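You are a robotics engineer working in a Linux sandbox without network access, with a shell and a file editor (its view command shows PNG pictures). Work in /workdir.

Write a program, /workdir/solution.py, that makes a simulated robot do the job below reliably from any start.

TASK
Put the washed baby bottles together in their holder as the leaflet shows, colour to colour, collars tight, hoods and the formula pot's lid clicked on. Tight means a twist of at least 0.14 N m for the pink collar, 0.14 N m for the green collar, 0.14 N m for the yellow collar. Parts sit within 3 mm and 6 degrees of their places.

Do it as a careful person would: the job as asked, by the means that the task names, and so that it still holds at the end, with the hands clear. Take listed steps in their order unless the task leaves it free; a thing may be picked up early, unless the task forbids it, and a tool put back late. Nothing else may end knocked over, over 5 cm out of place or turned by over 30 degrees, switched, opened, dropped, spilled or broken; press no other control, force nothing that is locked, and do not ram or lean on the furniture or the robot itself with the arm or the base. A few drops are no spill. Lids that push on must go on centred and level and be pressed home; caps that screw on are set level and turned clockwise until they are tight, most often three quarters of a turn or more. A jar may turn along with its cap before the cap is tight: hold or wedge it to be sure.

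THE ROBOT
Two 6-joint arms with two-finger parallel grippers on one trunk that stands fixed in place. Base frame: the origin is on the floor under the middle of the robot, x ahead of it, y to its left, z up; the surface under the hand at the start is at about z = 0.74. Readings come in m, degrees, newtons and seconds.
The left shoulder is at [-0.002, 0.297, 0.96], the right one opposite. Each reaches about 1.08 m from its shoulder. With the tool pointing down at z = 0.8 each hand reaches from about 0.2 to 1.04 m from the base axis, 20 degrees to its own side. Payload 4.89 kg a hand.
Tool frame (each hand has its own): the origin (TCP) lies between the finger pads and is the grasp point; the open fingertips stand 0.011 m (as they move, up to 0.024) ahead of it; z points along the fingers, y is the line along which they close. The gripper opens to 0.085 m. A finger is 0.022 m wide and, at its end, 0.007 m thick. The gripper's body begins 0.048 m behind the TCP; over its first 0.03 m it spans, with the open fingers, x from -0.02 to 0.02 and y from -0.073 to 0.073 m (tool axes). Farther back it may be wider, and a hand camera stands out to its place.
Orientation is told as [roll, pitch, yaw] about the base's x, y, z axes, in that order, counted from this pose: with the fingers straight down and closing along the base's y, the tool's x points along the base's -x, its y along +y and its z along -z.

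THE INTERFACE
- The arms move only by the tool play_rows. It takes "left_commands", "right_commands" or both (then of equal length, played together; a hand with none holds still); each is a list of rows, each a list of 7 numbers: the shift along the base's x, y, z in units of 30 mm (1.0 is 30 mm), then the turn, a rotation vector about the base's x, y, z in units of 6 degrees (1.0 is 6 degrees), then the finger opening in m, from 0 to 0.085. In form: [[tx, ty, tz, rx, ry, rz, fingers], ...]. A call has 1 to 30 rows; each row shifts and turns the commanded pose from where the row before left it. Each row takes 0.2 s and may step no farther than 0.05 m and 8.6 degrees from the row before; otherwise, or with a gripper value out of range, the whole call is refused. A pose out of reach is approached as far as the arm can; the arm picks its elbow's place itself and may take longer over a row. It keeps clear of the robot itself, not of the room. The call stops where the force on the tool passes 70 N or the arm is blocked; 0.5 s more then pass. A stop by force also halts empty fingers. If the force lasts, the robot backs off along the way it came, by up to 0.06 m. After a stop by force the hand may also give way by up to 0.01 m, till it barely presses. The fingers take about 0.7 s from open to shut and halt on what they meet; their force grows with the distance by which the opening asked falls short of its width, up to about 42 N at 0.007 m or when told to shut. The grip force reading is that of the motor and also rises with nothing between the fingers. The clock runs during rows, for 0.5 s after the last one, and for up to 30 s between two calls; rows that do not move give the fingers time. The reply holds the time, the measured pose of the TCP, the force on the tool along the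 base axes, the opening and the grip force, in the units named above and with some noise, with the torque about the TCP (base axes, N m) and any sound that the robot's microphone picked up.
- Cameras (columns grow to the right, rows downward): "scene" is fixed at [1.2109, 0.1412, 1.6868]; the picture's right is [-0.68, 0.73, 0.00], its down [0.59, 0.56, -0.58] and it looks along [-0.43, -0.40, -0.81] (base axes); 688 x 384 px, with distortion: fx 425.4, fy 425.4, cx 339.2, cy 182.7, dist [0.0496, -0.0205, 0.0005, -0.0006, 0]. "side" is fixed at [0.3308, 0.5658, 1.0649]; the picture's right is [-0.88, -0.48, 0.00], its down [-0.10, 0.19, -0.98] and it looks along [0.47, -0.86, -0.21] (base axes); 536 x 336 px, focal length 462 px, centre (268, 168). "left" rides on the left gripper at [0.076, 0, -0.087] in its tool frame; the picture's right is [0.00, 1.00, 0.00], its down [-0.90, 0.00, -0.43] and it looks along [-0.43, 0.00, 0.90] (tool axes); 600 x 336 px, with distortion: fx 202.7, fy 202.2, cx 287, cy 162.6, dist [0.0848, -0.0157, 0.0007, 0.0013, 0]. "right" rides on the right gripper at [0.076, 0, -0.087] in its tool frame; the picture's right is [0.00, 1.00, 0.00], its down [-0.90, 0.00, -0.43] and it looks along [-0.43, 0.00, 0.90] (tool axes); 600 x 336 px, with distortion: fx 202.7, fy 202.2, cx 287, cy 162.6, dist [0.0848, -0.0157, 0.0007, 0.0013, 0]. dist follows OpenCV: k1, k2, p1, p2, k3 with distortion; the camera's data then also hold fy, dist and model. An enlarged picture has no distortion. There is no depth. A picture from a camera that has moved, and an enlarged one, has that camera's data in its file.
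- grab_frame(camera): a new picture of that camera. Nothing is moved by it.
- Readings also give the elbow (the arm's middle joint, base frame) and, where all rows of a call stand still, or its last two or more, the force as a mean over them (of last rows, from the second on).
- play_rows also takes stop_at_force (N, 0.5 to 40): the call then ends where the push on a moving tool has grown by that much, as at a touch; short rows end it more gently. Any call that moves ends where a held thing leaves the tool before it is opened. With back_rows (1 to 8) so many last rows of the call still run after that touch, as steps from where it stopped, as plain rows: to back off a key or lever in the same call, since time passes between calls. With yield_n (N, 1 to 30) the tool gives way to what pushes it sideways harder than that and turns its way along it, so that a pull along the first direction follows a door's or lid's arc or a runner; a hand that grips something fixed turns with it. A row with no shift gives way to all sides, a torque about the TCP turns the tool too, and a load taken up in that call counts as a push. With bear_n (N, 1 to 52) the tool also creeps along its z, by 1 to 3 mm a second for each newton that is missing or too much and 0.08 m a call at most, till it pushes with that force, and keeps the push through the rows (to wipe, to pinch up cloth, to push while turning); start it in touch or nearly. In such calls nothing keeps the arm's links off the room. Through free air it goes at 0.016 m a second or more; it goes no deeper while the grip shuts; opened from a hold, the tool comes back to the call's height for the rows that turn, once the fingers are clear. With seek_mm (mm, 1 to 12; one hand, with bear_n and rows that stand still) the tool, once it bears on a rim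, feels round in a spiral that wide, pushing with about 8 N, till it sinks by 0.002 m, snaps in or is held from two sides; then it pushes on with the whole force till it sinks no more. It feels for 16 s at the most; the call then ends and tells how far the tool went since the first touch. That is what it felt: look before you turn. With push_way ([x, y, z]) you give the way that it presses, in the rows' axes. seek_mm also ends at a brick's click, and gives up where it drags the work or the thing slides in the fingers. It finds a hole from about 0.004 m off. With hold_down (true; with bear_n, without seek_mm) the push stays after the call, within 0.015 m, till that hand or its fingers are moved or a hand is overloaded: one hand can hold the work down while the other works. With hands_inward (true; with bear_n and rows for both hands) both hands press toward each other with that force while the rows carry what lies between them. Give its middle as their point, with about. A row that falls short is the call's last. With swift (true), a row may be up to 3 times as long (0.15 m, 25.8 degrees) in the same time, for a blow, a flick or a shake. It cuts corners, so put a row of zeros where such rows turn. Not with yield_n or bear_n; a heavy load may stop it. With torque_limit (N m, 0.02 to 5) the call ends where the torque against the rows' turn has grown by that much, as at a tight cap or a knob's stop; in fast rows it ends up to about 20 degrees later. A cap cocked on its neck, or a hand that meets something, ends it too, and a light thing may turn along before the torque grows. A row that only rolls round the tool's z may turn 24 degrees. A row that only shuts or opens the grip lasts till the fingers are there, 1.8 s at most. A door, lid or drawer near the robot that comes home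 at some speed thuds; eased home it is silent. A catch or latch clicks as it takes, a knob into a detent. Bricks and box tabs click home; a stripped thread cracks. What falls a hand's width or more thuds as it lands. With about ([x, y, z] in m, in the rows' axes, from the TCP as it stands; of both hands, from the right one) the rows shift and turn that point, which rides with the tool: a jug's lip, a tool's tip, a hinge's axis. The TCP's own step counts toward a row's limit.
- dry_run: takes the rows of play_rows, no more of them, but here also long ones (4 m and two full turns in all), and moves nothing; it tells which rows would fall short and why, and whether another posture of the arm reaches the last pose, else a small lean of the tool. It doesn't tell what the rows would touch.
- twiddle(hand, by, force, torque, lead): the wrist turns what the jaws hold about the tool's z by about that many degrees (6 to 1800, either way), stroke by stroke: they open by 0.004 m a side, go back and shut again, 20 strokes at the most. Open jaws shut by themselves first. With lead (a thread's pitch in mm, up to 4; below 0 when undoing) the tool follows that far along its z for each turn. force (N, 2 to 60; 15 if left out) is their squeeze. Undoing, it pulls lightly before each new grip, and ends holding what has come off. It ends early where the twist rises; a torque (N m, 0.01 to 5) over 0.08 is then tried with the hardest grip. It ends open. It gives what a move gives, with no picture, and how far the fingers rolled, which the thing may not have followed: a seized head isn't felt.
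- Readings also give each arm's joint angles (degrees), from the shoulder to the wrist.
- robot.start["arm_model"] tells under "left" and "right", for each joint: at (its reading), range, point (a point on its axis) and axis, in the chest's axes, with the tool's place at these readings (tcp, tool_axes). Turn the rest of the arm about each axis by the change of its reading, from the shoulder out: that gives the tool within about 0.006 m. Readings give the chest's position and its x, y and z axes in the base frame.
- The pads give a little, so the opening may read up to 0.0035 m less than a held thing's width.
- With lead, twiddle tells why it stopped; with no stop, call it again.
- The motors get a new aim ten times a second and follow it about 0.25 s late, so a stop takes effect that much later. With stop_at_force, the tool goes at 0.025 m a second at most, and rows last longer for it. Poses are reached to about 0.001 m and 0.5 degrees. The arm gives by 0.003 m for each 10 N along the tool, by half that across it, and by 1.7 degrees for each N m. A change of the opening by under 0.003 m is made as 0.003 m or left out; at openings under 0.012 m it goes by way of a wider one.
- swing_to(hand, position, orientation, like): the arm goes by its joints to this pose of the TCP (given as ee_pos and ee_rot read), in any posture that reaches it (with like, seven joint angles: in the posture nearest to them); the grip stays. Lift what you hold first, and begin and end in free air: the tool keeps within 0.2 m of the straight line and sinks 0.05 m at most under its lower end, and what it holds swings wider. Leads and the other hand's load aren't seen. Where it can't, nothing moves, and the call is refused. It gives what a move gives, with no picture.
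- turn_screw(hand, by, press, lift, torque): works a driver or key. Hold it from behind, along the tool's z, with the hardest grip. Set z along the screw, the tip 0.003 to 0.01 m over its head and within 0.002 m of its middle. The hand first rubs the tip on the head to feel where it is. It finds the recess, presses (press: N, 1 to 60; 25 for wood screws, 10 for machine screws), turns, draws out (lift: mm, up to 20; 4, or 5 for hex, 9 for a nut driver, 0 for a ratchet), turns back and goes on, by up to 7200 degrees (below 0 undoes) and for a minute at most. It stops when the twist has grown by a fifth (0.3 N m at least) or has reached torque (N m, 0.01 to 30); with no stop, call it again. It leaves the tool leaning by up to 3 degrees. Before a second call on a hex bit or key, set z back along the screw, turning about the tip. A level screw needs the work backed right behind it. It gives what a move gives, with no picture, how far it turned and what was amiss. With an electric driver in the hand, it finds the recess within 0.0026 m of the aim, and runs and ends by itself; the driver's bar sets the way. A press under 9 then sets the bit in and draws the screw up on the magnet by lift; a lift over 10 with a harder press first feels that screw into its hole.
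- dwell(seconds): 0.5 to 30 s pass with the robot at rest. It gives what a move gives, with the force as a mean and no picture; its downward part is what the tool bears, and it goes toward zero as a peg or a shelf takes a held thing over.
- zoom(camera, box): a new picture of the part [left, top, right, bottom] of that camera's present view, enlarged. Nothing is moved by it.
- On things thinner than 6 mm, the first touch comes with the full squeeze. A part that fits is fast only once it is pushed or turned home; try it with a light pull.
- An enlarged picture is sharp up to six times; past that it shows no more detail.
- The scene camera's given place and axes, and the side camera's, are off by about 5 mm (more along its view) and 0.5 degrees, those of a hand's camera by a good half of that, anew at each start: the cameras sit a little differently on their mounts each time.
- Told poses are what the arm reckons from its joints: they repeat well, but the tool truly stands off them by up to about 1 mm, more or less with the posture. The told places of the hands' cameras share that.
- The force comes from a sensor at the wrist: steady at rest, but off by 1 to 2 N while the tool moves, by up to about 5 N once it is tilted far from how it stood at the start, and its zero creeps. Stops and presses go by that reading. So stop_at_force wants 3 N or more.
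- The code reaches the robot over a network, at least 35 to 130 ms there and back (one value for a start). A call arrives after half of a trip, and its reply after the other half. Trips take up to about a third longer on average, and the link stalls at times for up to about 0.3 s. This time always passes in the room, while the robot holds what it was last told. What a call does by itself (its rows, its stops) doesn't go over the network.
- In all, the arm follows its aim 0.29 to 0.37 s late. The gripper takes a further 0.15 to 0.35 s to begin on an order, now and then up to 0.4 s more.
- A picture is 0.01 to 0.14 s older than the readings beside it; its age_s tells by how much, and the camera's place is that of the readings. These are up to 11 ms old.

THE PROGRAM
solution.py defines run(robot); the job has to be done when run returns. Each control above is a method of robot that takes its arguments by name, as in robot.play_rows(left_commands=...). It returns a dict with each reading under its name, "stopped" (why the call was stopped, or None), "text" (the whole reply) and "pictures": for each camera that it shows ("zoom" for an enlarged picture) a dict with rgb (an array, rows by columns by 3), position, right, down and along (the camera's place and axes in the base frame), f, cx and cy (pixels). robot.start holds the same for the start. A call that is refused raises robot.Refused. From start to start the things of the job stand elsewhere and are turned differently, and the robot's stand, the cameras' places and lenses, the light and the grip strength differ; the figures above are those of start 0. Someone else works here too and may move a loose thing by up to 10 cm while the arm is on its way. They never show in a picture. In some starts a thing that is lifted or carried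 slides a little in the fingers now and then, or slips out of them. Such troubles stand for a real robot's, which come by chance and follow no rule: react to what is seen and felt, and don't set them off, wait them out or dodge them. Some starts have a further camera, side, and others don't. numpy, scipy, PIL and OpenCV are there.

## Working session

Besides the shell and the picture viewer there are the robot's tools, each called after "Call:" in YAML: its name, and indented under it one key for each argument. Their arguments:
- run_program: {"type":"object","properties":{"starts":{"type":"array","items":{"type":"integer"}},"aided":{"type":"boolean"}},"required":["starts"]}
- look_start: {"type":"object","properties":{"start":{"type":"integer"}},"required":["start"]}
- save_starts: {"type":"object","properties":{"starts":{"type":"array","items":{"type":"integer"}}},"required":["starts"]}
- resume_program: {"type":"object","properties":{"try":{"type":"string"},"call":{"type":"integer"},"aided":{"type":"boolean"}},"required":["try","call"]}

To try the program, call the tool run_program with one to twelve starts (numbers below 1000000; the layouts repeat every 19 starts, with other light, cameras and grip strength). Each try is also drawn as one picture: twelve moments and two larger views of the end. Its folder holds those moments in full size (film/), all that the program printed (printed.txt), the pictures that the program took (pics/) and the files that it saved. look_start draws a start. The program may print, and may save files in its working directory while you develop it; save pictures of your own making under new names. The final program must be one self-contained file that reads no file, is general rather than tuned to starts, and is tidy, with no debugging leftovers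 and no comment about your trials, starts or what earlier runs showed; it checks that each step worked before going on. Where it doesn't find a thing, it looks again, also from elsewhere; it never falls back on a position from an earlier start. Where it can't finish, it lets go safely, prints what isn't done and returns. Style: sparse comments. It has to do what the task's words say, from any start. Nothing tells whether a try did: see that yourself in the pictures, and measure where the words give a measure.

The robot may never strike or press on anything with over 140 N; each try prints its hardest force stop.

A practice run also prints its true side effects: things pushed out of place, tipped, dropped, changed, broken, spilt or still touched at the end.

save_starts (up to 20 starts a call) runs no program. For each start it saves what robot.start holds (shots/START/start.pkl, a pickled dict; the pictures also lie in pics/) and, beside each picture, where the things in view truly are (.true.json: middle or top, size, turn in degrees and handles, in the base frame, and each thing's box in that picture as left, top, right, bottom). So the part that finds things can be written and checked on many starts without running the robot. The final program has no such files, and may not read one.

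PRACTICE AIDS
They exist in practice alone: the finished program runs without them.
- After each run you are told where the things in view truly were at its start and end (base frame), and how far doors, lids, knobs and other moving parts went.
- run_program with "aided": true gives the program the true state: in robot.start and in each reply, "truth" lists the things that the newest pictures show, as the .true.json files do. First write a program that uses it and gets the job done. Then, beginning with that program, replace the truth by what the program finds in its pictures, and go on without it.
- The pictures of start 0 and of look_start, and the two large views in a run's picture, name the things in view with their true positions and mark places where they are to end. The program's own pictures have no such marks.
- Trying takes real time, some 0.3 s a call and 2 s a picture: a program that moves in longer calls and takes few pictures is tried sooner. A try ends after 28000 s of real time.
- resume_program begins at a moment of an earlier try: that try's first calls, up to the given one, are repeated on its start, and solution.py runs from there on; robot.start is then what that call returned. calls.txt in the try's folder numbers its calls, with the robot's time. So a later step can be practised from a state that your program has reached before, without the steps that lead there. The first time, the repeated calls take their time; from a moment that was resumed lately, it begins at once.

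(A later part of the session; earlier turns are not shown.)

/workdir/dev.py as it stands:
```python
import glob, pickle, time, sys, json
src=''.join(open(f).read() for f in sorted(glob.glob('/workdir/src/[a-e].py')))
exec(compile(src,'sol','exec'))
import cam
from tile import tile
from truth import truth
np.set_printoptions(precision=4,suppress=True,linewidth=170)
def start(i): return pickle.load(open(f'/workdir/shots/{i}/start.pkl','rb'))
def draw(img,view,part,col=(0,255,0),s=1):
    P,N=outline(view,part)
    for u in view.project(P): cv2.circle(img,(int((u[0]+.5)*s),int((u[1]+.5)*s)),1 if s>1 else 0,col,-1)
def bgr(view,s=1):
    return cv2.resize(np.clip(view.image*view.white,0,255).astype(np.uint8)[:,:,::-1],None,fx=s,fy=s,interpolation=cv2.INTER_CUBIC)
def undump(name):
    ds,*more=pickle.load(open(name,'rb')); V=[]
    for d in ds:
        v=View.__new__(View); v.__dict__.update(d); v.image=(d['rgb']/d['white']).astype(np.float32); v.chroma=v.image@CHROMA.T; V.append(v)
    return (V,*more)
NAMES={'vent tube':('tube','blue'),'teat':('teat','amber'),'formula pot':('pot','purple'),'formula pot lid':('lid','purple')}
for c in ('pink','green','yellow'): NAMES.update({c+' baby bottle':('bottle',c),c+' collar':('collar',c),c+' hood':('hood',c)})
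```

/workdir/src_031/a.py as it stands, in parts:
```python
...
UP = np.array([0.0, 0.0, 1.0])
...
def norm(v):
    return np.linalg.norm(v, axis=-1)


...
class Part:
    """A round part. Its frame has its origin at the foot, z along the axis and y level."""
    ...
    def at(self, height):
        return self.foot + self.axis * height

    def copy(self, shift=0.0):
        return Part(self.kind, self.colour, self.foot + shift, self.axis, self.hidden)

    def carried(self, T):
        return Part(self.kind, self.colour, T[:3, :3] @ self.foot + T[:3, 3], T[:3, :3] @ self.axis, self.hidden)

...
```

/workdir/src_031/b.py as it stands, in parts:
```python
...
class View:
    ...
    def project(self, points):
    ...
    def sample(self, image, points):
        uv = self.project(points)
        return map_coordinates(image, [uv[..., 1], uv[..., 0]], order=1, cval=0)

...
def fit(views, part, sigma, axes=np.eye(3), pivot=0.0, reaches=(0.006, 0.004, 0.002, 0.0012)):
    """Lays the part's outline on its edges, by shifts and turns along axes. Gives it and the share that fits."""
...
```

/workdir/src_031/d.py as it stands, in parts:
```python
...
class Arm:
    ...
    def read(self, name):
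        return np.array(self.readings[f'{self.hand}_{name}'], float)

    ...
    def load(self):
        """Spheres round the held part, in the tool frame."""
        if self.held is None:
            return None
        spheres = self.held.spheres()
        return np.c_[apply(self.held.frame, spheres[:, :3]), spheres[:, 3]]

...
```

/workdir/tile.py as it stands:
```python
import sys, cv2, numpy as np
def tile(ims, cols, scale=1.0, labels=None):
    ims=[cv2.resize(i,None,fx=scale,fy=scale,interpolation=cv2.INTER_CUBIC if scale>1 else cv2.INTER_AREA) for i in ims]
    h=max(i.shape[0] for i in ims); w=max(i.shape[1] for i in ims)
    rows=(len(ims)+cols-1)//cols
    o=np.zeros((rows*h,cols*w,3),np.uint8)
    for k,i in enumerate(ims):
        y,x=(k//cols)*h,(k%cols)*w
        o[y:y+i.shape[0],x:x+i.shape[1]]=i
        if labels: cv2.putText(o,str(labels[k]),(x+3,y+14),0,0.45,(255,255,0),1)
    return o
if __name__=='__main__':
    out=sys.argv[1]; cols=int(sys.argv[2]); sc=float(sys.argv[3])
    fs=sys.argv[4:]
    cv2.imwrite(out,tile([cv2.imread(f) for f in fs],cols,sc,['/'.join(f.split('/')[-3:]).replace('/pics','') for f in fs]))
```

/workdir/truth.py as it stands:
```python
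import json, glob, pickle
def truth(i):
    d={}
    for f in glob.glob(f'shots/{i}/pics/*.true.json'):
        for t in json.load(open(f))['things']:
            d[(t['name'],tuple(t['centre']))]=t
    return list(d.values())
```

```bash
cd /workdir; grep -v "stroke\|twists\|track" runs/032_start10/log.txt | cut -c1-200
```

```text
336/v0 take right collar pink [0.540 -0.254 0.750] 0.8223 err [-0.1, 2.1, 0.0] tilt 0/0 open 0.068 slant 0 True 
340/v0   width 0.0464 39.3
343/v1   in hand 0.5147 0.8102 [0.071 0.048 -0.084] prior err [-0.3, 0.5, -0.1] tilt 0/0 fit err [-0.3, 0.5, -0.2] tilt 0/0
350/v1   probe collar (0, 0) 0.01567 0.01277 [32.4 -102] [-0.600 1 1.9] [64.8 -1.29] [-0.800 0.100 0.700] [0.000 -0.110 -0.020]
354/v1   probe collar (1, 0) 0.01637 0.01617 [6.2 34.9] [-0.100 -0.400 0.600] [-6.22 3.42] [-1.6 -0.500 6.6] [0.010 0.080 0.000]
358/v1   probe collar (0, 1) 0.01617 0.01577 [-5.01 -6.26] [0.000 0.100 0.500] [-7.24 -18] [-1.1 -0.500 6] [-0.120 0.070 -0.010]
362/v1   probe collar (-1, 0) 0.01597 0.01547 [12.4 112] [-0.200 -1.4 0.400] [44.2 8.16] [-0.600 -0.900 6.4] [0.030 -0.270 0.030]
366/v1   probe collar (0, -1) 0.01627 0.008173 [-7.62 26.3] [-0.200 -0.100 1.7] [-5.06 0.053] [0.000 0.000 1.5] [0.000 0.010 0.020]
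370/v1   probe collar (0.7, 0.7) 0.01637 0.01597 [42.3 8.6] [-0.600 -0.300 1.1] [-6.31 -10.2] [-1.4 -0.300 7.2] [-0.080 0.080 0.020]
374/v1   probe collar (-0.7, -0.7) 0.01527 0.007173 [-29.9 28.7] [0.400 -0.300 0.500] [21.7 27.8] [0.100 -0.800 7.2] [0.180 -0.160 0.010]
377/v1   lowered 0.01617 [-0.100 0.300 0.700]
378/v1   seek 0.01617 [2.26 0.639] 
379/v1   seek 0.01637 [2.66 -4.36] 
380/v1   seek 0.01067 [2.26 -5.86]  it sank and bears again, or i
381/v1 TROUBLE pink ('collar',) the part does not go into its place
384/v2   in hand 0.7101 0.8089 [0.249 -0.096 -0.317] prior err [-0.1, 0.4, 0.4] tilt 0/0 fit err [0.1, 0.3, 0.1] tilt 0/0
386/v2   set down [0.520 -0.160 0.750] 5.535e-05
392/v4   confirm teat 0.8498 [0.886 -1.64] err [2.0, 1.9, -0.0] tilt 0/0
392/v4   confirm teat 0.8936 [0.032 0.115] err [0.8, 2.1, 0.0] tilt 0/0
395/v5 take right collar pink [0.520 -0.159 0.750] 0.7854 err [0.6, 2.1, 0.0] tilt 0/0 open 0.068 slant 0 True 
400/v5   width 0.0477 39.1
403/v6   in hand 0.4286 0.8053 [0.129 -0.019 -0.149] prior err [-1.1, 0.7, -0.1] tilt 0/0 fit err [-0.9, 0.7, -0.3] tilt 0/0
407/v6   probe collar (0, 0) 0.01551 0.01521 [-22.6 -77.3] [0.200 1 1.1] [-15.8 -18.7] [-0.900 0.300 6.3] [-0.110 0.120 -0.010]
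411/v6   probe collar (1, 0) 0.01541 0.01511 [-99.9 58.7] [1.2 -0.700 0.900] [-33.8 4.24] [-0.200 -1.1 6.4] [0.000 0.220 -0.020]
415/v6   probe collar (0, 1) 0.01551 0.01521 [9.99 -18.6] [0.000 0.300 0.900] [-9.76 -26.1] [-0.900 0.200 7] [-0.180 0.090 0.000]
419/v6   probe collar (-1, 0) 0.01511 0.004309 [-12.4 -19.9] [0.200 0.400 -0.200] [-12.1 -27.9] [0.000 0.800 2.5] [-0.050 0.030 0.020]
422/v6   probe collar (0, -1) 0.004309 0.004309 [4.92 43.6] [0.000 -0.700 0.900] [4.92 43.6] [0.000 -0.700 0.900] [0.070 -0.010 0.020]
425/v6   probe collar (0.7, 0.7) 0.004109 0.004109 [166 120] [-0.900 2 0.100] [166 120] [-0.900 2 0.100] [0.290 -0.310 0.000]
428/v6   probe collar (-0.7, -0.7) 0.004309 0.004309 [15.8 -164] [-1.7 -0.900 1.8] [15.8 -164] [-1.7 -0.900 1.8] [-0.350 0.010 0.000]
431/v6   lowered 0.004309 [-0.200 -0.100 1.9]
494/v6   tap -0.000338 collar
496/v7   confirm collar 0.5603 [0.273 1.46] err [1.8, 2.7, 0.0] tilt 0/0
499/v8 take right collar green [0.510 -0.375 0.750] 0.8647 err [0.5, 2.0, 0.0] tilt 0/0 open 0.068 slant 0 True 
504/v8   width 0.0468 40
507/v9   in hand 0.6324 0.7847 [0.003 0.128 0.368] prior err [-0.2, 0.7, 0.1] tilt 0/0 fit err [-0.2, 0.8, 0.4] tilt 0/0
514/v9   probe collar (0, 0) 0.01593 0.01043 [-57.3 28.4] [0.600 -0.700 1.4] [-62.3 -32.4] [0.600 0.200 1.3] [-0.060 0.110 0.000]
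518/v9   probe collar (1, 0) 0.01593 0.01583 [-17.3 53.3] [0.200 -0.700 1.2] [-14.5 12.9] [-0.900 -1.2 6.8] [0.060 0.120 -0.010]
522/v9   probe collar (0, 1) 0.01603 0.01583 [-10 -27.4] [0.000 0.200 -0.100] [-2.92 -24.7] [-0.900 -0.200 6.3] [-0.160 0.040 0.010]
526/v9   probe collar (-1, 0) 0.01613 0.01483 [51.1 43.3] [-0.500 -0.700 1.5] [6.81 7.91] [0.900 -1.5 7] [0.020 -0.070 0.020]
530/v9   probe collar (0, -1) 0.01583 0.01103 [-31 46] [0.500 -0.500 -0.100] [-0.240 28.5] [-1.2 -0.100 6] [0.170 0.030 0.010]
534/v9   probe collar (0.7, 0.7) 0.01653 0.01623 [17.2 -139] [-0.600 1.6 1.8] [-1.52 -43.5] [-2 1.3 8.1] [-0.320 0.060 -0.010]
538/v9   probe collar (-0.7, -0.7) 0.01293 0.004625 [27.4 -59.6] [-0.200 0.800 -0.600] [35 -6.24] [0.000 0.100 0.700] [-0.010 -0.070 0.020]
541/v9   lowered 0.004825 [0.500 -0.400 1.8]
587/v9   tap -0.000538 collar
589/v10   confirm collar 0.5072 [-0.405 0.766] err [0.1, 1.3, 0.0] tilt 0/0
592/v11 take right hood pink [0.600 -0.588 0.763] 0.9148 err [0.4, 2.7, -0.0] tilt 0/0 open 0.068 slant -15 True 
597/v11   width 0.0477 39.5
600/v12   in hand 0.4731 0.9584 [0.111 0.027 -0.247] prior err [-1.7, 0.9, -1.1] tilt 0/0 fit err [-1.6, 0.9, -1.3] tilt 0/0
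604/v12   probe hood (0, 0) 0.007094 0.006894 [-3.52 -37.2] [-0.100 0.400 0.500] [-6.14 -20.4] [-1.1 -0.100 6.2] [-0.140 0.070 0.010]
608/v12   probe hood (1, 0) 0.007094 0.006894 [25.7 35.1] [-0.400 -0.200 1.9] [-11.8 9.16] [-1 -0.400 7.2] [0.040 0.110 0.040]
612/v12   probe hood (0, 1) 0.007194 0.007094 [42.1 9.74] [-0.700 -0.200 1.3] [-5.18 -7.98] [-0.700 -1.2 6.9] [-0.110 0.050 0.030]
616/v12   probe hood (-1, 0) 0.005294 0.0002937 [38.3 -17.8] [-0.200 -0.100 0.500] [-7.29 -15.1] [-0.100 -0.500 6.7] [-0.130 0.040 0.000]
620/v12   probe hood (0, -1) 0.007094 0.006894 [0.916 -21.8] [-0.100 0.400 1.1] [-23.7 3.4] [-0.600 -0.100 6.7] [0.010 0.170 0.010]
624/v12   probe hood (0.7, 0.7) 0.007194 0.006994 [29.1 -66.1] [-0.500 0.600 0.400] [-6.52 -31] [-1.3 0.200 6.4] [-0.200 0.080 0.000]
628/v12   probe hood (-0.7, -0.7) 0.005294 0.0005937 [-8.66 65.6] [-0.100 -0.800 0.600] [-4.05 16.3] [-1 -0.300 5.5] [0.070 0.050 0.020]
631/v12   lowered 0.006494 [0.400 0.400 1.2]
632/v12   seek 0.0006937 [-0.752 -1.24]  it sank and bears again, or i
633/v12   pressed 0.0001937 12 
634/v12    ! None heard: snap
634/v12   pressed -0.0008063 18 heard: snap
640/v13 take right hood green [0.789 -0.381 0.763] 0.8757 err [0.9, 1.3, -0.0] tilt 0/0 open 0.068 slant 0 True 
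642/v13   width 0.0473 39.8
645/v14   in hand 0.7439 0.933 [-0.166 -0.213 7.06] prior err [0.4, 1.3, -6.3] tilt 0/0 fit err [0.2, 1.1, 0.7] tilt 0/0
652/v14   probe hood (0, 0) 0.006513 0.002213 [11.4 -16.4] [-0.100 0.100 0.100] [-20.8 11.4] [-0.100 -1.4 8] [0.050 0.170 -0.010]
656/v14   probe hood (1, 0) 0.009213 0.009113 [-30.7 24.3] [0.400 -0.300 0.000] [-30.4 -6.09] [-0.700 -0.200 6.9] [-0.050 0.230 0.000]
660/v14   probe hood (0, 1) 0.009313 0.009013 [-9.91 61.5] [0.000 -0.800 1.8] [-15.6 -13.7] [-0.800 -0.900 6.8] [-0.120 0.130 0.000]
664/v14   probe hood (-1, 0) 0.008913 0.008613 [97.1 -34.1] [-1.2 0.300 0.900] [40.7 -10.6] [-1.4 -0.600 7.6] [-0.100 -0.270 0.000]
668/v14   probe hood (0, -1) 0.008913 0.008613 [19.3 71.6] [-0.300 -0.800 1.6] [14.6 38.1] [-0.800 -0.200 7] [0.260 -0.080 -0.010]
672/v14   probe hood (0.7, 0.7) 0.009113 0.008913 [47.9 -60.6] [-0.900 0.400 1] [-7.58 -29.2] [-1.3 -0.100 7] [-0.210 0.090 0.010]
676/v14   probe hood (-0.7, -0.7) 0.008913 0.008713 [5.03 -11.3] [0.000 0.100 1] [13.3 0.824] [-0.200 0.200 6.4] [0.010 -0.080 0.010]
679/v14   lowered 0.007913 [0.600 0.800 0.200]
680/v14   seek 0.002513 [1.93 0.528] 
681/v14   pressed 0.002313 12 
682/v14    ! None heard: snap
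682/v14   pressed 0.001013 18 heard: snap
688/v15 take right pot purple [0.637 -0.473 0.771] 0.7098 err [0.8, 2.2, -0.0] tilt 0/0 open 0.07 slant 0 True 
690/v15   width 0.0496 39.7
693/v16   in hand 0.8559 0.9424 [0.343 0.659 -2] prior err [1.0, 1.5, 0.3] tilt 0/0 fit err [1.4, 2.1, -1.7] tilt 0/0
699/v16   probe pot (0, 0) -0.0001942 -0.0001942 [-18.9 57.3] [0.300 -0.600 0.700] [-18.9 57.3] [0.300 -0.600 0.700] [0.080 0.020 0.010]
703/v16   probe pot (1, 0) 0.02231 0.02031 [-12.4 43.5] [-0.100 -0.300 0.900] [32.3 -11] [-5.3 0.300 7.3] [-0.060 0.070 0.000]
707/v16   probe pot (0, 1) 0.02131 0.01501 [-98.9 50.8] [1 -1.4 -0.500] [-107 30] [1.1 -3.1 1] [-0.120 0.150 0.000]
711/v16   probe pot (-1, 0) 0.02161 0.02021 [-37.9 109] [1.3 -1 0.700] [-54 38.6] [3.3 0.300 2.1] [0.100 -0.080 0.020]
715/v16   probe pot (0, -1) 0.02251 0.02151 [38.1 50.6] [-0.800 1 1.1] [-17.7 -23.6] [0.100 4.4 5.5] [0.130 0.090 -0.010]
719/v16   probe pot (0.7, 0.7) 0.02171 0.02041 [23.5 -80.4] [-1.5 0.700 0.600] [11.8 -21.7] [-4.7 -0.200 6.9] [-0.160 0.190 0.010]
723/v16   probe pot (-0.7, -0.7) 0.02221 0.02141 [-13.8 -38.2] [0.300 2 0.400] [-12.5 -34.3] [-0.200 4.5 4.8] [0.100 0.070 -0.030]
726/v16   lowered -0.001794 [1.1 0.900 0.500]
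731/v17 take right lid purple [0.743 -0.468 0.747] 0.9511 T? open 0.074 slant 0 True 
736/v17   width 0.0556 39.4
739/v18   in hand 0.7955 0.9908 [-0.051 -0.832 0.739] prior T? fit T?
746/v18   probe lid (0, 0) 0.005812 0.0004121 [45.4 40.3] [-0.500 -0.500 -0.300] [14.7 5.64] [-1.5 -0.300 7.7] [0.030 -0.080 0.000]
750/v18   probe lid (1, 0) 0.008312 0.007212 [-56.1 -41] [0.100 0.600 1.2] [-30.1 9.01] [-1.8 0.600 7] [0.070 0.250 0.000]
754/v18   probe lid (0, 1) 0.007312 0.006412 [54.3 -39.7] [-0.400 0.500 1.5] [20.3 -21.4] [-0.400 0.100 6.8] [-0.150 -0.130 0.000]
758/v18   probe lid (-1, 0) 0.008512 0.007512 [74.7 40.2] [-0.900 -0.500 -0.500] [42.4 10.2] [-0.600 0.300 5.7] [0.060 -0.230 0.040]
762/v18   probe lid (0, -1) 0.007012 0.001612 [-16.1 -11.1] [0.100 0.100 -0.100] [6.65 -65.1] [-0.200 0.700 2.2] [-0.130 -0.010 0.010]
766/v18   probe lid (0.7, 0.7) 0.009712 0.007512 [-45.4 -57.2] [0.500 0.700 0.800] [-18.4 -8.74] [-1 0.300 5.9] [-0.050 0.130 0.010]
770/v18   probe lid (-0.7, -0.7) 0.007612 0.006712 [-14.2 -29.6] [0.400 0.500 1.9] [17.3 1.26] [0.700 -0.100 5.5] [0.000 -0.110 0.000]
773/v18   lowered 0.0009121 [0.200 -0.700 1.1]
774/v18    ! None heard: snap
774/v18   pressed -0.001088 12 heard: snap
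```

```bash
cd /workdir && cat > t34.py <<'E'
import re,glob,sys,pickle,numpy as np
np.set_printoptions(precision=1,suppress=True,linewidth=200)
rows=[]
for run in sys.argv[1:]:
  for f in sorted(glob.glob(f'runs/{run}_*/log.txt')):
    kind=None;tube=fit=low=None
    for l in open(f):
        w=l.split()
        if w[1]=='take': kind=w[3]; tube=fit=low=None; tk=l
        if kind!='teat': continue
        if w[1:3]==['confirm','tube']: tube=np.array(eval(re.search(r'err (\[.*?\])',l)[1])); sh=float(w[3])
        if w[1:3]==['in','hand']:
            m=re.search(r'prior err (\[.*?\]) tilt (\d+)/(\d+) fit err (\[.*?\])',l)
            if m: pr,fit,tl=np.array(eval(m[1])),np.array(eval(m[4])),m[3]
            T=pickle.load(open(f"{f[:-8]}/{w[0].split('/')[1]}.pkl",'rb'))[1]; A=T[:2,:2]/np.linalg.norm(T[:2,:2],axis=0)
        if w[1]=='lowered': low=float(w[2])
        if w[1]=='flange' and tube is not None and fit is not None:
            d=(fit-tube)[:2]@A; rows.append((d[0],f.split('/')[1],d,'tube',tube[:2]@A,'%.2f'%sh,'teat',fit[:2]@A,'tilt',tl,'slant',tk.split()[-2],round(low*1000,1),'FAIL' if float(w[2])>0.0035 else '')); tube=None
for r in sorted(rows,key=lambda r:r[0]): print(*r[1:])
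D=np.array([r[2] for r in rows]); print(np.median(D,0),D.std(0))
E
python t34.py 030 031
```

```text
030_start2 [-17.8  -0.5] tube [1.5 0.3] 0.61 teat [-16.3  -0.2] tilt 110 slant 10 9.3 
030_start12 [-2.8 -1.3] tube [1.4 0.4] 0.84 teat [-1.4 -0.8] tilt 2 slant 0 7.4 FAIL
030_start12 [-2.8  2. ] tube [ 1.4 -0.8] 0.70 teat [-1.4  1.2] tilt 2 slant 0 8.5 FAIL
031_start0 [-2.8  1.1] tube [ 2.3 -0.8] 0.74 teat [-0.5  0.3] tilt 1 slant 0 9.2 FAIL
030_start0 [-2.7  1.5] tube [ 1.6 -1.6] 0.46 teat [-1.1 -0.1] tilt 3 slant 0 8.8 FAIL
030_start0 [-2.6  1.6] tube [ 2.9 -1.2] 0.50 teat [0.2 0.3] tilt 2 slant 0 9.2 FAIL
030_start10 [-2.5  2.5] tube [ 0.9 -1.6] 0.80 teat [-1.6  0.9] tilt 2 slant 0 7.7 
030_start12 [-2.1 -0.6] tube [ 0.9 -0.1] 0.84 teat [-1.2 -0.7] tilt 1 slant 0 7.5 
030_start0 [-2.   2.4] tube [ 1.8 -1.6] 0.71 teat [-0.2  0.8] tilt 3 slant 0 8.9 FAIL
031_start3 [-1.9  0.9] tube [ 0.8 -0.4] 0.71 teat [-1.1  0.5] tilt 3 slant 0 7.1 
030_start18 [-1.8 -1.2] tube [1.7 0.6] 1.00 teat [-0.1 -0.6] tilt 1 slant 0 8.3 
030_start11 [-1.8 -0.7] tube [1.6 0.8] 0.88 teat [-0.2  0.1] tilt 0 slant 0 7.0 
030_start0 [-1.7  2.2] tube [ 2.1 -1.7] 0.48 teat [0.3 0.5] tilt 3 slant 0 9.4 FAIL
031_start0 [-1.6 -0.8] tube [-0.9  0.2] 0.57 teat [-2.5 -0.6] tilt 2 slant 0 6.3 
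030_start8 [-1.6  0.7] tube [ 2.5 -0.9] 0.79 teat [ 0.9 -0.2] tilt 1 slant 0 8.7 
030_start0 [-1.6  1.2] tube [-0.1 -1.2] 0.50 teat [-1.7 -0.1] tilt 1 slant 0 8.8 FAIL
030_start0 [-1.5  2.5] tube [ 1.  -1.4] 0.95 teat [-0.6  1.1] tilt 1 slant 0 7.4 
031_start0 [-1.5 -2.3] tube [-0.9  1.2] 1.00 teat [-2.4 -1.1] tilt 2 slant 0 9.0 FAIL
030_start18 [-1.5 -2.2] tube [1.2 1.4] 0.61 teat [-0.3 -0.8] tilt 1 slant 0 6.4 
031_start15 [-1.5  0.7] tube [ 2.3 -0.9] 0.84 teat [ 0.8 -0.2] tilt 2 slant 0 12.3 
030_start16 [-1.5 -0.3] tube [-0.3 -0.5] 0.94 teat [-1.7 -0.7] tilt 1 slant 0 7.6 
030_start2 [-1.4  1.7] tube [ 1.  -1.1] 0.52 teat [-0.4  0.6] tilt 4 slant -5 8.8 FAIL
030_start12 [-1.4 -0.8] tube [0.7 0.1] 0.83 teat [-0.7 -0.8] tilt 3 slant 0 9.0 
031_start11 [-1.4 -2.1] tube [-1.   1.5] 0.50 teat [-2.3 -0.6] tilt 1 slant 0 7.6 
030_start16 [-1.3 -0.5] tube [-0.1  0. ] 0.88 teat [-1.4 -0.4] tilt 1 slant 0 9.4 
030_start3 [-1.3  1.7] tube [ 0.5 -0.9] 0.66 teat [-0.8  0.9] tilt 4 slant 0 8.8 
030_start0 [-1.3  1.1] tube [ 1.5 -0.9] 0.53 teat [0.2 0.2] tilt 1 slant 0 9.4 
030_start11 [-1.3  0.3] tube [-0.7  1. ] 1.00 teat [-2.   1.3] tilt 3 slant 0 7.9 
031_start15 [-1.3 -1.4] tube [-1.2  1.6] 0.56 teat [-2.5  0.1] tilt 1 slant 0 9.2 
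031_start11 [-1.3 -0.4] tube [-1.2  0.6] 1.00 teat [-2.5  0.1] tilt 3 slant 0 9.5 
030_start16 [-1.3 -0.3] tube [1.2 0.9] 0.57 teat [-0.1  0.5] tilt 0 slant 0 5.9 
030_start10 [-1.2  1.6] tube [ 0.3 -1.6] 0.97 teat [-0.9  0.1] tilt 1 slant 0 8.7 
030_start17 [-1.2 -2.5] tube [1.3 1.6] 1.00 teat [ 0.1 -0.9] tilt 4 slant 0 8.7 
030_start8 [-1.2  1.9] tube [ 1.5 -1.3] 0.36 teat [0.3 0.5] tilt 4 slant -5 9.4 
031_start7 [-1.1  0.8] tube [-0.8 -0.3] 0.85 teat [-2.   0.4] tilt 2 slant 5 8.2 
031_start12 [-1.   0.8] tube [1.1 0.1] 0.75 teat [0.1 0.9] tilt 2 slant 0 12.7 
030_start10 [-1.  -0.9] tube [-0.3  0.9] 0.91 teat [-1.3  0.1] tilt 3 slant 0 8.7 FAIL
031_start15 [-0.9  0.9] tube [ 2.8 -0.3] 0.84 teat [1.9 0.6] tilt 1 slant 0 14.0 
031_start2 [-0.8  1.4] tube [ 1.4 -1.6] 0.60 teat [ 0.6 -0.2] tilt 3 slant 0 8.6 FAIL
030_start8 [-0.8  0. ] tube [ 1.9 -0.7] 0.85 teat [ 1.1 -0.7] tilt 2 slant 0 8.5 
030_start18 [-0.8 -1.2] tube [1.8 0.5] 0.91 teat [ 1.  -0.7] tilt 2 slant 0 9.5 
030_start3 [-0.7  1.1] tube [ 0.2 -0.8] 0.85 teat [-0.4  0.2] tilt 3 slant 0 9.0 
030_start17 [-0.6  1.6] tube [-0.2 -1.4] 0.79 teat [-0.9  0.3] tilt 3 slant 0 9.1 
031_start11 [-0.6  0.1] tube [-1.  -0.1] 0.81 teat [-1.6  0.1] tilt 2 slant 0 10.0 
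030_start2 [-0.5 -0. ] tube [1.7 0.3] 0.83 teat [1.2 0.3] tilt 1 slant 0 7.7 
031_start3 [-0.4  2.4] tube [-0.7 -1.9] 0.50 teat [-1.2  0.5] tilt 4 slant -10 13.8 FAIL
031_start12 [-0.4  1.7] tube [-0.6 -0.9] 0.47 teat [-1.   0.8] tilt 3 slant -10 13.3 FAIL
031_start12 [-0.3  0.4] tube [0.6 0.1] 0.76 teat [0.3 0.5] tilt 1 slant 0 13.3 
031_start7 [-0.3  0.7] tube [-0.6 -0.6] 0.89 teat [-0.9  0.2] tilt 1 slant 10 8.3 
031_start2 [-0.3 -0.5] tube [1.6 0.8] 0.84 teat [1.3 0.3] tilt 1 slant 0 9.8 
031_start2 [-0.3  0.9] tube [ 1.1 -0.3] 0.72 teat [0.8 0.6] tilt 3 slant 0 8.2 
030_start2 [-0.2  0.7] tube [ 1.  -0.7] 0.81 teat [0.8 0. ] tilt 2 slant 0 6.6 
030_start15 [-0.1  0.8] tube [-2.  -1.1] 1.00 teat [-2.1 -0.3] tilt 1 slant 0 7.7 FAIL
030_start0 [-0.1 -0.6] tube [-0.7  0.1] 0.63 teat [-0.8 -0.6] tilt 1 slant 0 9.9 
030_start10 [-0.  -0.9] tube [-1.1  0.7] 0.89 teat [-1.1 -0.3] tilt 2 slant 0 9.3 FAIL
030_start15 [-0.   1.8] tube [-1.7 -1.4] 0.91 teat [-1.7  0.5] tilt 2 slant 0 8.5 FAIL
030_start17 [ 0.1 -0.9] tube [ 1.7 -0.1] 0.52 teat [ 1.8 -1. ] tilt 2 slant 0 10.0 
031_start10 [ 0.1 -0.3] tube [-1.5  0.8] 0.87 teat [-1.5  0.5] tilt 1 slant 0 8.1 
031_start3 [0.1 6.3] tube [-0.6 -6. ] 0.82 teat [-0.4  0.2] tilt 0 slant 0 8.5 
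030_start10 [ 0.2 -1.1] tube [-1.3  1.2] 0.97 teat [-1.1  0.2] tilt 1 slant 0 8.2 
031_start10 [ 0.2 -1.7] tube [-0.7  1.2] 0.86 teat [-0.5 -0.5] tilt 2 slant 0 12.5 
030_start3 [0.4 1.9] tube [-2.2 -2.1] 0.50 teat [-1.9 -0.1] tilt 3 slant -10 9.6 FAIL
030_start7 [0.4 0.1] tube [-0.6  0.1] 0.83 teat [-0.2  0.2] tilt 2 slant 5 9.8 
030_start12 [0.4 2.1] tube [-1.5 -1.5] 0.50 teat [-1.1  0.6] tilt 2 slant -10 8.8 
030_start7 [0.6 0.2] tube [-1.2 -0.2] 0.98 teat [-0.6  0. ] tilt 2 slant 10 8.7 
[-1.2  0.7] [2.2 1.5]
```

```bash
cd /workdir && cat > t48.py <<'E'
from dev import *
import re
ims=[]
for f in sorted(glob.glob('runs/031_start*/log.txt'))[:8]:
    L=open(f).read().splitlines(); n=0
    for i,l in enumerate(L):
        w=l.split()
        if w[1:3]==['confirm','tube'] and ('in hand' in L[i+1] or n==0) and n<3:
            n+=1
            V,T,held,tr=undump(f"{f[:-8]}/{w[0].split('/')[1]}.pkl"); v=V[0]
            ts=[t for t in tr if t['name']=='vent tube' and t['centre'][2]>0.8]
            t=min(ts,key=lambda t:norm(np.array(t['centre'])[:2]-T[:2,3]))
            e=np.array(eval(re.search(r'err (\[.*?\])',l)[1]))/1000
            p=Part('tube','blue',[t['centre'][0]+e[0],t['centre'][1]+e[1],0.776],hidden=0.08)
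            s=6; im=bgr(v,s).copy(); draw(im,v,p,(0,0,255),s); c=((v.project(p.at(0.085))+.5)*s).astype(int)
            im=np.pad(im,((200,200),(200,200),(0,0)))[c[1]+50:c[1]+350,c[0]+50:c[0]+350].copy(); cv2.putText(im,f[5:-8]+' '+w[3],(5,15),0,0.5,(0,0,0),1); ims.append(cv2.resize(im,(240,240)))
ims=ims[:24]
cv2.imwrite('v/a.png',np.vstack([np.hstack(ims[i:i+6]) for i in range(0,len(ims)-5,6)]))
E
python t48.py 2>&1 | tail -3
```

```text
(no output)
```

View /workdir/v/a.png

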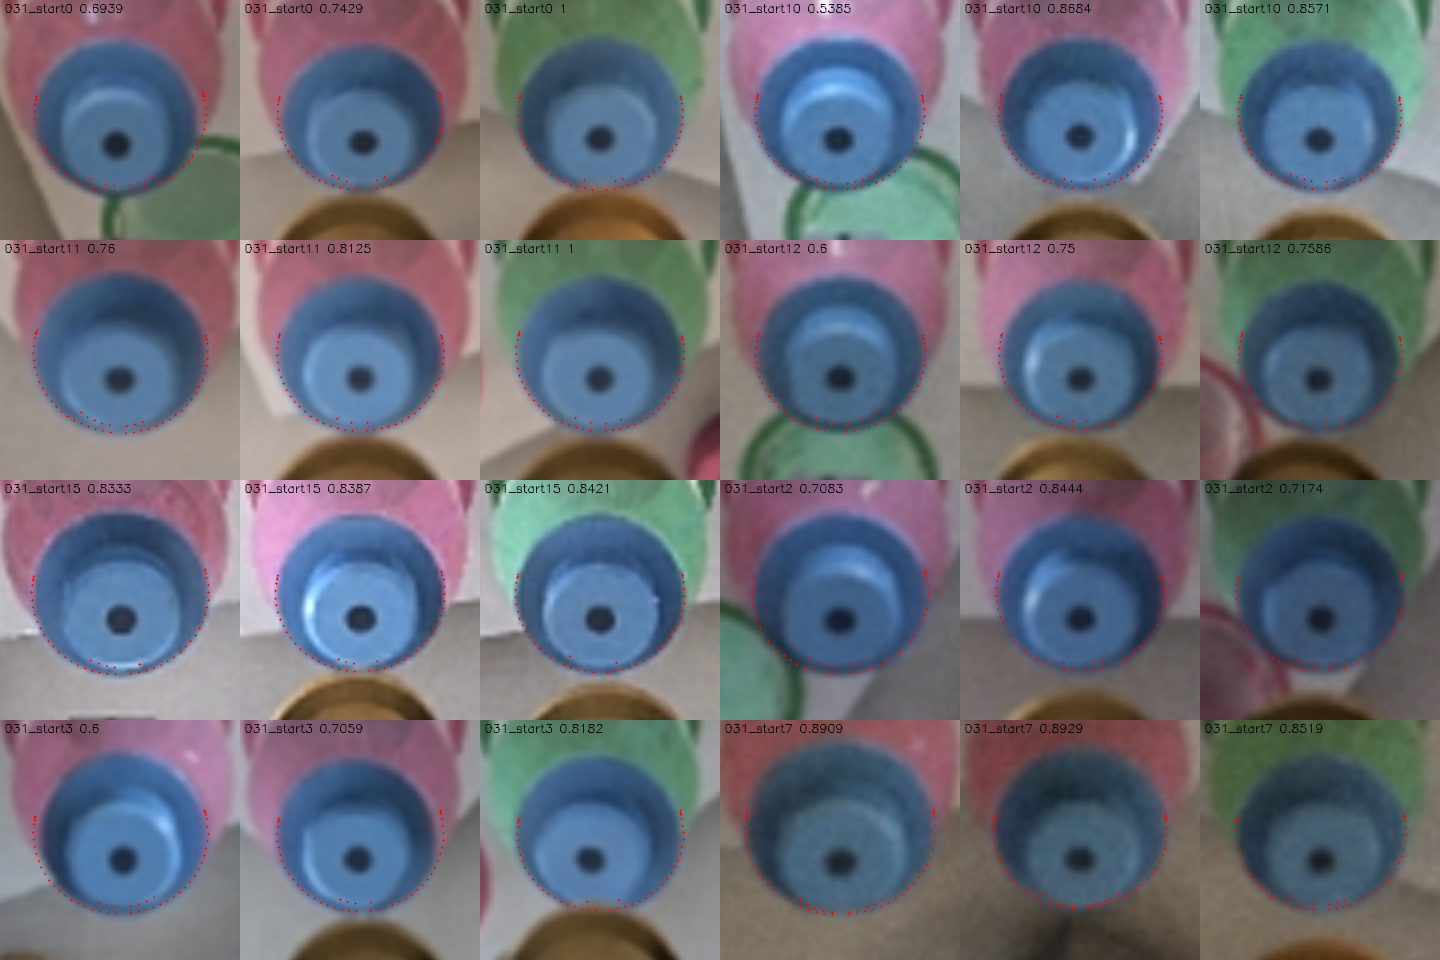

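```bash
cd /workdir && cat > t49.py <<'E'
from dev import *
import re
def vent_hole(view, tube):
    points = np.mgrid[-0.006:0.006:25j, -0.006:0.006:25j, 0:0:1j].reshape(3, -1).T
    points = tube.at(tube.length) + points[norm(points) < 0.006]
    blue = view.sample(view.image[..., 2], points)
    dark = np.maximum(0.65 * np.percentile(blue, 60) - blue, 0) + 1e-6
    return dark @ points / dark.sum()
R=[]
for f in sorted(glob.glob('runs/03[01]_start*/log.txt')):
    L=open(f).read().splitlines()
    for i,l in enumerate(L[:-1]):
        w=l.split()
        if w[1:3]==['confirm','tube'] and 'in hand' in L[i+1] and 'fit err' in L[i+1]:
            V,T,held,tr=undump(f"{f[:-8]}/{w[0].split('/')[1]}.pkl"); v=V[0]
            ts=[t for t in tr if t['name']=='vent tube' and t['centre'][2]>0.8]
            t=min(ts,key=lambda t:norm(np.array(t['centre'])[:2]-T[:2,3]))
            e=np.array(eval(re.search(r'err (\[.*?\])',l)[1]))/1000
            h=np.array(eval(re.search(r'fit err (\[.*?\])',L[i+1])[1]))[:2]
            if norm(h)>6 or t['tilt']>1: continue
            p=Part('tube','blue',[t['centre'][0]+e[0],t['centre'][1]+e[1],0.776],hidden=0.08)
            A=T[:2,:2]/np.linalg.norm(T[:2,:2],axis=0)
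            c=vent_hole(v,p); e2=1000*(c-t['centre'])[:2]
            R.append(np.r_[(h-1000*e[:2])@A,(h-e2)@A,(e2-1000*e[:2])@A])
R=np.array(R); print(len(R),np.median(R,0),R.std(0),np.abs(R).max(0))
E
python t49.py 2>&1 | tail -3
```

```text
63 [-1.2351  0.6718 -0.3837  0.4194 -0.6799  0.0456] [0.8599 1.3166 1.1034 1.271  0.774  0.265 ] [2.8336 2.5307 3.9097 2.4453 3.4953 1.1855]
```

```bash
cd /workdir && cat > t50.py <<'E'
from dev import *
import re
exec(open('t49.py').read().split('R=[]')[0].split('import re')[1])
R=[]
for f in sorted(glob.glob('runs/03[01]_start*/log.txt')):
    L=open(f).read().splitlines()
    for i,l in enumerate(L[:-1]):
        w=l.split()
        if w[1:3]==['confirm','tube'] and 'in hand' in L[i+1] and 'fit err' in L[i+1]:
            V,T,held,tr=undump(f"{f[:-8]}/{w[0].split('/')[1]}.pkl"); v=V[0]
            ts=[t for t in tr if t['name']=='vent tube' and t['centre'][2]>0.8]
            t=min(ts,key=lambda t:norm(np.array(t['centre'])[:2]-T[:2,3]))
            e=np.array(eval(re.search(r'err (\[.*?\])',l)[1]))/1000
            h=np.array(eval(re.search(r'fit err (\[.*?\])',L[i+1])[1]))[:2]
            if norm(h)>6 or t['tilt']>1: continue
            p=Part('tube','blue',[t['centre'][0]+e[0],t['centre'][1]+e[1],0.776],hidden=0.08)
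            A=T[:2,:2]/np.linalg.norm(T[:2,:2],axis=0)
            c=vent_hole(v,p); e2=1000*(c-t['centre'])[:2]
            prior=Part(*held).carried(T)
            tt=min([t for t in tr if t['name']=='teat'],key=lambda t:norm(np.array(t['centre'])-prior.middle))
            row=[]
            for sigma in ([0.0002, 0.00005, 0.0006, 0.001, 0.002, 0.001],[0.0002, 0.001, 0.0006, 0.001, 0.002, 0.001],[0.0004, 0.001, 0.0006, 0.03, 0.03, 0.001]):
                fits = [fit([v], prior.copy(-UP * slide), sigma, T[:3, :3], 0.005, (0.004, 0.003, 0.002, 0.0012)) for slide in (0, 0.003, 0.006, -0.004)]
                part, share = max(fits, key=lambda f: f[1] - 15 * norm(f[0].middle - prior.middle))
                row+=[*((1000*(part.middle-tt['centre'])[:2]-e2)@A),share,np.degrees(part.tilt)]
            R.append(row+[tt['tilt'],*(1000*(part.foot-prior.foot)[:2]@A)]); print(f[5:-8],np.round(R[-1],1), 'FAIL'*any('flange 0.00' in x and float(x.split()[2])>0.0035 for x in L[i+2:i+5]))
R=np.array(R); print(len(R)); print(np.median(R,0)); print(R.std(0))
E
python t50.py 2>&1 | tail -70
```

```text
030_start0 [-0.6  1.9  0.4  0.2 -0.6 -0.7  0.7  0.2 -1.6  0.2  0.6  2.1  3.  -0.9 -1.1] FAIL
030_start0 [-0.7  1.5  0.5  0.4 -0.7 -0.7  0.6  0.4 -2.3 -0.4  0.6  2.1  2.  -1.4 -2. ] FAIL
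030_start0 [ 0.3  2.4  0.2  0.4  0.8 -0.9  0.7  0.3 -0.2 -0.5  0.7  0.6  3.  -0.8 -2.9] FAIL
030_start0 [-0.4  1.4  0.4  0.5 -0.4 -0.8  0.6  0.5  1.1 -0.9  0.6  3.7  3.   0.3 -2.5] FAIL
030_start0 [-0.5 -0.   0.5  0.1 -0.5  1.8  0.5  0.1 -1.4  1.1  0.5  1.1  1.  -1.4  1.4] FAIL
030_start0 [ 0.7  1.4  0.4  0.1  0.7 -0.6  0.6  0.1  1.8 -0.6  0.6  3.   1.  -0.4 -2.4] 
030_start0 [-0.8  2.4  0.3  0.3 -0.8 -0.1  0.7  0.3 -1.1 -0.1  0.7  1.7  1.   0.5 -2.3] 
030_start0 [ 0.3 -0.6  0.4  0.3  0.8  1.1  0.5  0.3 -0.3  1.   0.5  0.9  1.  -0.7  1.5] 
030_start10 [ 0.3 -0.9  0.5  0.1  0.6  1.3  0.5  0.1  2.   1.1  0.6  3.5  1.   0.2  1.3] 
030_start10 [ 0.8 -1.   0.4  0.2  0.9  1.4  0.6  0.2  0.4  0.   0.6  3.6  2.  -1.7  0.5] FAIL
030_start10 [-0.  -0.8  0.3  0.2  0.   2.5  0.6  0.2 -2.2  1.9  0.6  3.8  3.  -2.2  1.5] FAIL
030_start10 [-0.7  1.4  0.5  0.3 -1.1 -0.1  0.6  0.3 -0.6  0.2  0.5  1.3  1.  -0.3 -1.1] 
030_start10 [-1.5  2.4  0.5  0.2 -1.5 -0.5  0.7  0.1 -2.8 -0.3  0.6  2.4  2.  -0.5 -2.3] 
030_start11 [-1.8 -0.7  0.5  0.3 -1.5 -0.4  0.4  0.3 -2.7  0.7  0.5  4.1  0.  -2.   0.5] 
030_start11 [-0.6  0.3  0.4  0.2 -0.2  0.8  0.5  0.1 -1.2  1.1  0.6  2.9  3.  -0.2  1.5] 
030_start12 [-1.8  1.6  0.3  0.2 -1.9 -0.1  0.5  0.1 -1.4 -0.5  0.6  4.1  2.  -0.4 -1.1] FAIL
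030_start12 [-0.8 -0.9  0.4  0.1 -1.2 -0.4  0.5  0.1 -0.4 -0.8  0.5  3.2  3.  -0.8  0.3] 
030_start12 [-1.6 -1.   0.4  0.2 -1.2 -0.6  0.4  0.2 -2.5  0.8  0.5  3.2  2.  -1.3  0.7] FAIL
030_start12 [-0.8 -0.4  0.4  0.4 -0.5 -0.5  0.4  0.4 -2.1  0.1  0.6  1.4  1.  -2.2  0.7] 
030_start12 [ 3.9  1.9  0.3  0.2  4.3  3.2  0.5  0.2  4.1  2.   0.6  3.8  2.  -1.1  0.9] 
030_start15 [ 0.   1.7  0.4  0.2  0.  -0.8  0.6  0.2  1.6 -0.6  0.6  3.5  2.   0.8 -1.4] FAIL
030_start15 [-0.3  0.9  0.4  0.2  0.2 -1.   0.6  0.2 -0.  -0.7  0.6  1.6  1.  -0.5 -1.2] FAIL
030_start16 [-1.1 -0.6  0.5  0.3 -1.   0.2  0.6  0.3 -2.6  0.2  0.7  2.3  1.  -1.2  1. ] 
030_start16 [-0.4 -0.8  0.4  0.1 -0.4  1.2  0.6  0.1 -2.8  1.1  0.7  3.3  1.  -1.5  1.9] 
030_start16 [-0.8 -0.4  0.4  0.  -0.6 -1.3  0.4  0.   0.  -0.9  0.4  2.2  0.  -0.4 -0.3] 
030_start17 [-0.2  1.5  0.3  0.3  0.3 -1.3  0.6  0.3 -1.8 -0.8  0.7  3.3  3.  -1.1 -1.8] 
030_start17 [-0.3 -2.2  0.2  0.4 -0.2  1.   0.6  0.3 -0.6  0.7  0.6  2.6  4.  -0.4  1.9] 
030_start17 [ 0.6 -1.   0.5  0.2  0.3  0.8  0.7  0.2 -0.2  0.7  0.7  1.1  2.  -0.4  1.6] 
030_start18 [-1.5 -1.2  0.5  0.1 -1.8 -0.5  0.6  0.1 -2.2 -0.5  0.6  0.7  1.  -1.   0.6] 
030_start18 [-0.2 -1.3  0.3  0.1 -0.2  1.2  0.5  0.1 -1.4  0.9  0.6  1.3  2.  -1.4  2.7] 
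030_start18 [-0.9 -1.8  0.3  0.2 -0.5 -0.1  0.5  0.2 -0.6 -0.5  0.5  1.8  1.   0.1  0.7] 
030_start2 [ 0.  -0.1  0.5  0.6 -0.3 -0.2  0.5  0.6 -1.1 -0.8  0.5  2.1  1.  -0.9 -1. ] 
030_start2 [ 0.5  0.8  0.5  0.1  0.8  0.8  0.5  0.1  0.7  0.6  0.5  1.3  2.  -0.6 -0.5] 
030_start2 [-1.   1.5  0.4  0.3 -0.8 -0.6  0.6  0.3 -0.4  0.4  0.7  5.   4.  -0.5  0.1] FAIL
030_start3 [-0.5  2.2  0.4  0.2 -0.4 -0.4  0.5  0.2 -0.8 -0.1  0.6  2.5  4.  -0.8 -1.5] 
030_start3 [ 0.   1.   0.5  0.3  0.1 -1.9  0.6  0.4 -2.5 -1.8  0.7  3.2  3.  -1.6 -2.5] 
030_start3 [ 3.7  1.6  0.4  0.2  4.  -0.2  0.6  0.2  4.  -0.2  0.7  1.5  3.  -0.8 -1.8] FAIL
030_start7 [ 0.3  0.1  0.4  0.   0.4 -1.7  0.5  0.  -0.2 -0.2  0.4  2.1  2.  -0.7 -1. ] 
030_start7 [ 0.9  0.1  0.3  0.2  0.7 -1.6  0.4  0.2 -1.7 -1.1  0.5  3.3  2.  -2.  -2. ] 
030_start8 [-0.4 -0.2  0.5  0.4 -0.6  1.3  0.6  0.4  0.   1.2  0.6  2.   2.  -0.2  1.3] 
030_start8 [-0.8  0.4  0.5  0.2 -0.8  1.1  0.5  0.2 -1.6  1.2  0.5  1.2  1.  -0.7  0.5] 
030_start8 [-0.3  2.   0.3  0.3 -0.3  1.7  0.4  0.3 -0.4  1.8  0.4  0.3  4.  -0.2 -0.4] 
031_start0 [-1.3  0.5  0.5  0.2 -1.7  0.2  0.5  0.2 -2.7  0.4  0.6  2.5  1.  -0.7  0.2] FAIL
031_start0 [-0.8 -2.3  0.3  0.1 -1.2  0.2  0.7  0.1 -1.   0.2  0.6  1.4  2.  -0.5  2.1] FAIL
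031_start0 [-1.3 -0.6  0.4  0.2 -0.8  1.4  0.6  0.2 -1.   1.4  0.6  1.7  2.   0.3  1.7] 
031_start10 [ 0.3 -0.3  0.5  0.2  0.   1.7  0.6  0.2  0.8  0.4  0.5  4.   1.  -0.8  0. ] 
031_start10 [ 1.2 -1.6  0.4  0.2  1.1 -1.1  0.5  0.2 -0.5  0.5  0.6  1.2  2.  -1.7  1.8] 
031_start11 [-0.   0.   0.3  0.1 -0.3  1.5  0.5  0.1 -1.4  1.2  0.5  2.7  2.  -1.   0.6] 
031_start11 [-0.5 -0.5  0.6  0.5 -0.5  0.4  0.4  0.4 -1.6  0.8  0.5  1.2  3.  -1.   1. ] 
031_start11 [-1.1 -2.3  0.3  0.4 -0.8 -1.5  0.5  0.4 -0.7 -1.5  0.5  1.3  1.  -0.3  0.6] 
031_start12 [-0.   0.8  0.4  0.4 -0.1 -0.1  0.4  0.4 -1.2 -1.6  0.5  2.2  2.  -1.7 -1.9] 
031_start12 [ 0.8  0.7  0.5  0.2  0.9 -1.2  0.6  0.2 -0.1 -0.7  0.5  1.1  1.  -1.  -1.7] 
031_start12 [ 2.8  1.6  0.3  0.3  2.6  0.5  0.4  0.3  2.9  0.5  0.6  2.4  3.  -1.2 -1.3] FAIL
031_start15 [-0.9  0.6  0.5  0.2 -0.6  1.5  0.6  0.2 -0.6  1.   0.6  1.7  2.  -0.7  0.1] 
031_start15 [-0.2  0.9  0.5  0.3 -0.3 -0.1  0.6  0.4 -1.6 -0.5  0.6  1.7  1.  -0.9 -1.5] 
031_start15 [-0.8 -1.3  0.4  0.1 -0.7  0.9  0.7  0.1 -0.8  0.8  0.7  0.7  1.   0.1  1.9] 
031_start2 [ 0.3 -0.7  0.5  0.4  0.4  1.8  0.6  0.4 -0.9  1.6  0.6  1.9  1.  -0.8  2.2] 
031_start2 [ 0.3  0.8  0.4  0.1  0.7  1.   0.4  0.1  0.3  0.6  0.5  1.5  3.  -0.6 -0.6] 
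031_start2 [-0.   1.3  0.3  0.3 -0.4  2.2  0.3  0.3 -0.9  1.9  0.3  0.8  3.  -1.   0.3] FAIL
031_start3 [-1.1  1.5  0.5  0.4 -1.  -0.9  0.5  0.4 -2.6 -0.5  0.6  3.1  3.  -1.2 -1.3] 
031_start3 [ 2.2  2.1  0.4  0.4  1.7 -0.3  0.6  0.4  1.3  0.1  0.7  1.2  4.  -1.  -1.5] FAIL
031_start7 [-0.5  0.7  0.4  0.4 -0.4 -1.   0.5  0.3 -0.6  0.4  0.4  2.6  1.  -0.4 -1. ] 
031_start7 [-0.6  0.7  0.4  0.1 -0.7 -0.9  0.5  0.1 -0.2 -0.5  0.4  2.8  2.  -0.4 -0.6] 
63
[-0.3967  0.4198  0.4186  0.2261 -0.3604 -0.1332  0.5476  0.2224 -0.7671  0.2304  0.5745  2.1002  2.     -0.7622  0.0535]
[1.1075 1.2634 0.0819 0.1198 1.1349 1.1372 0.0847 0.1209 1.4981 0.8972 0.082  1.0515 1.0074 0.6282 1.4581]
```

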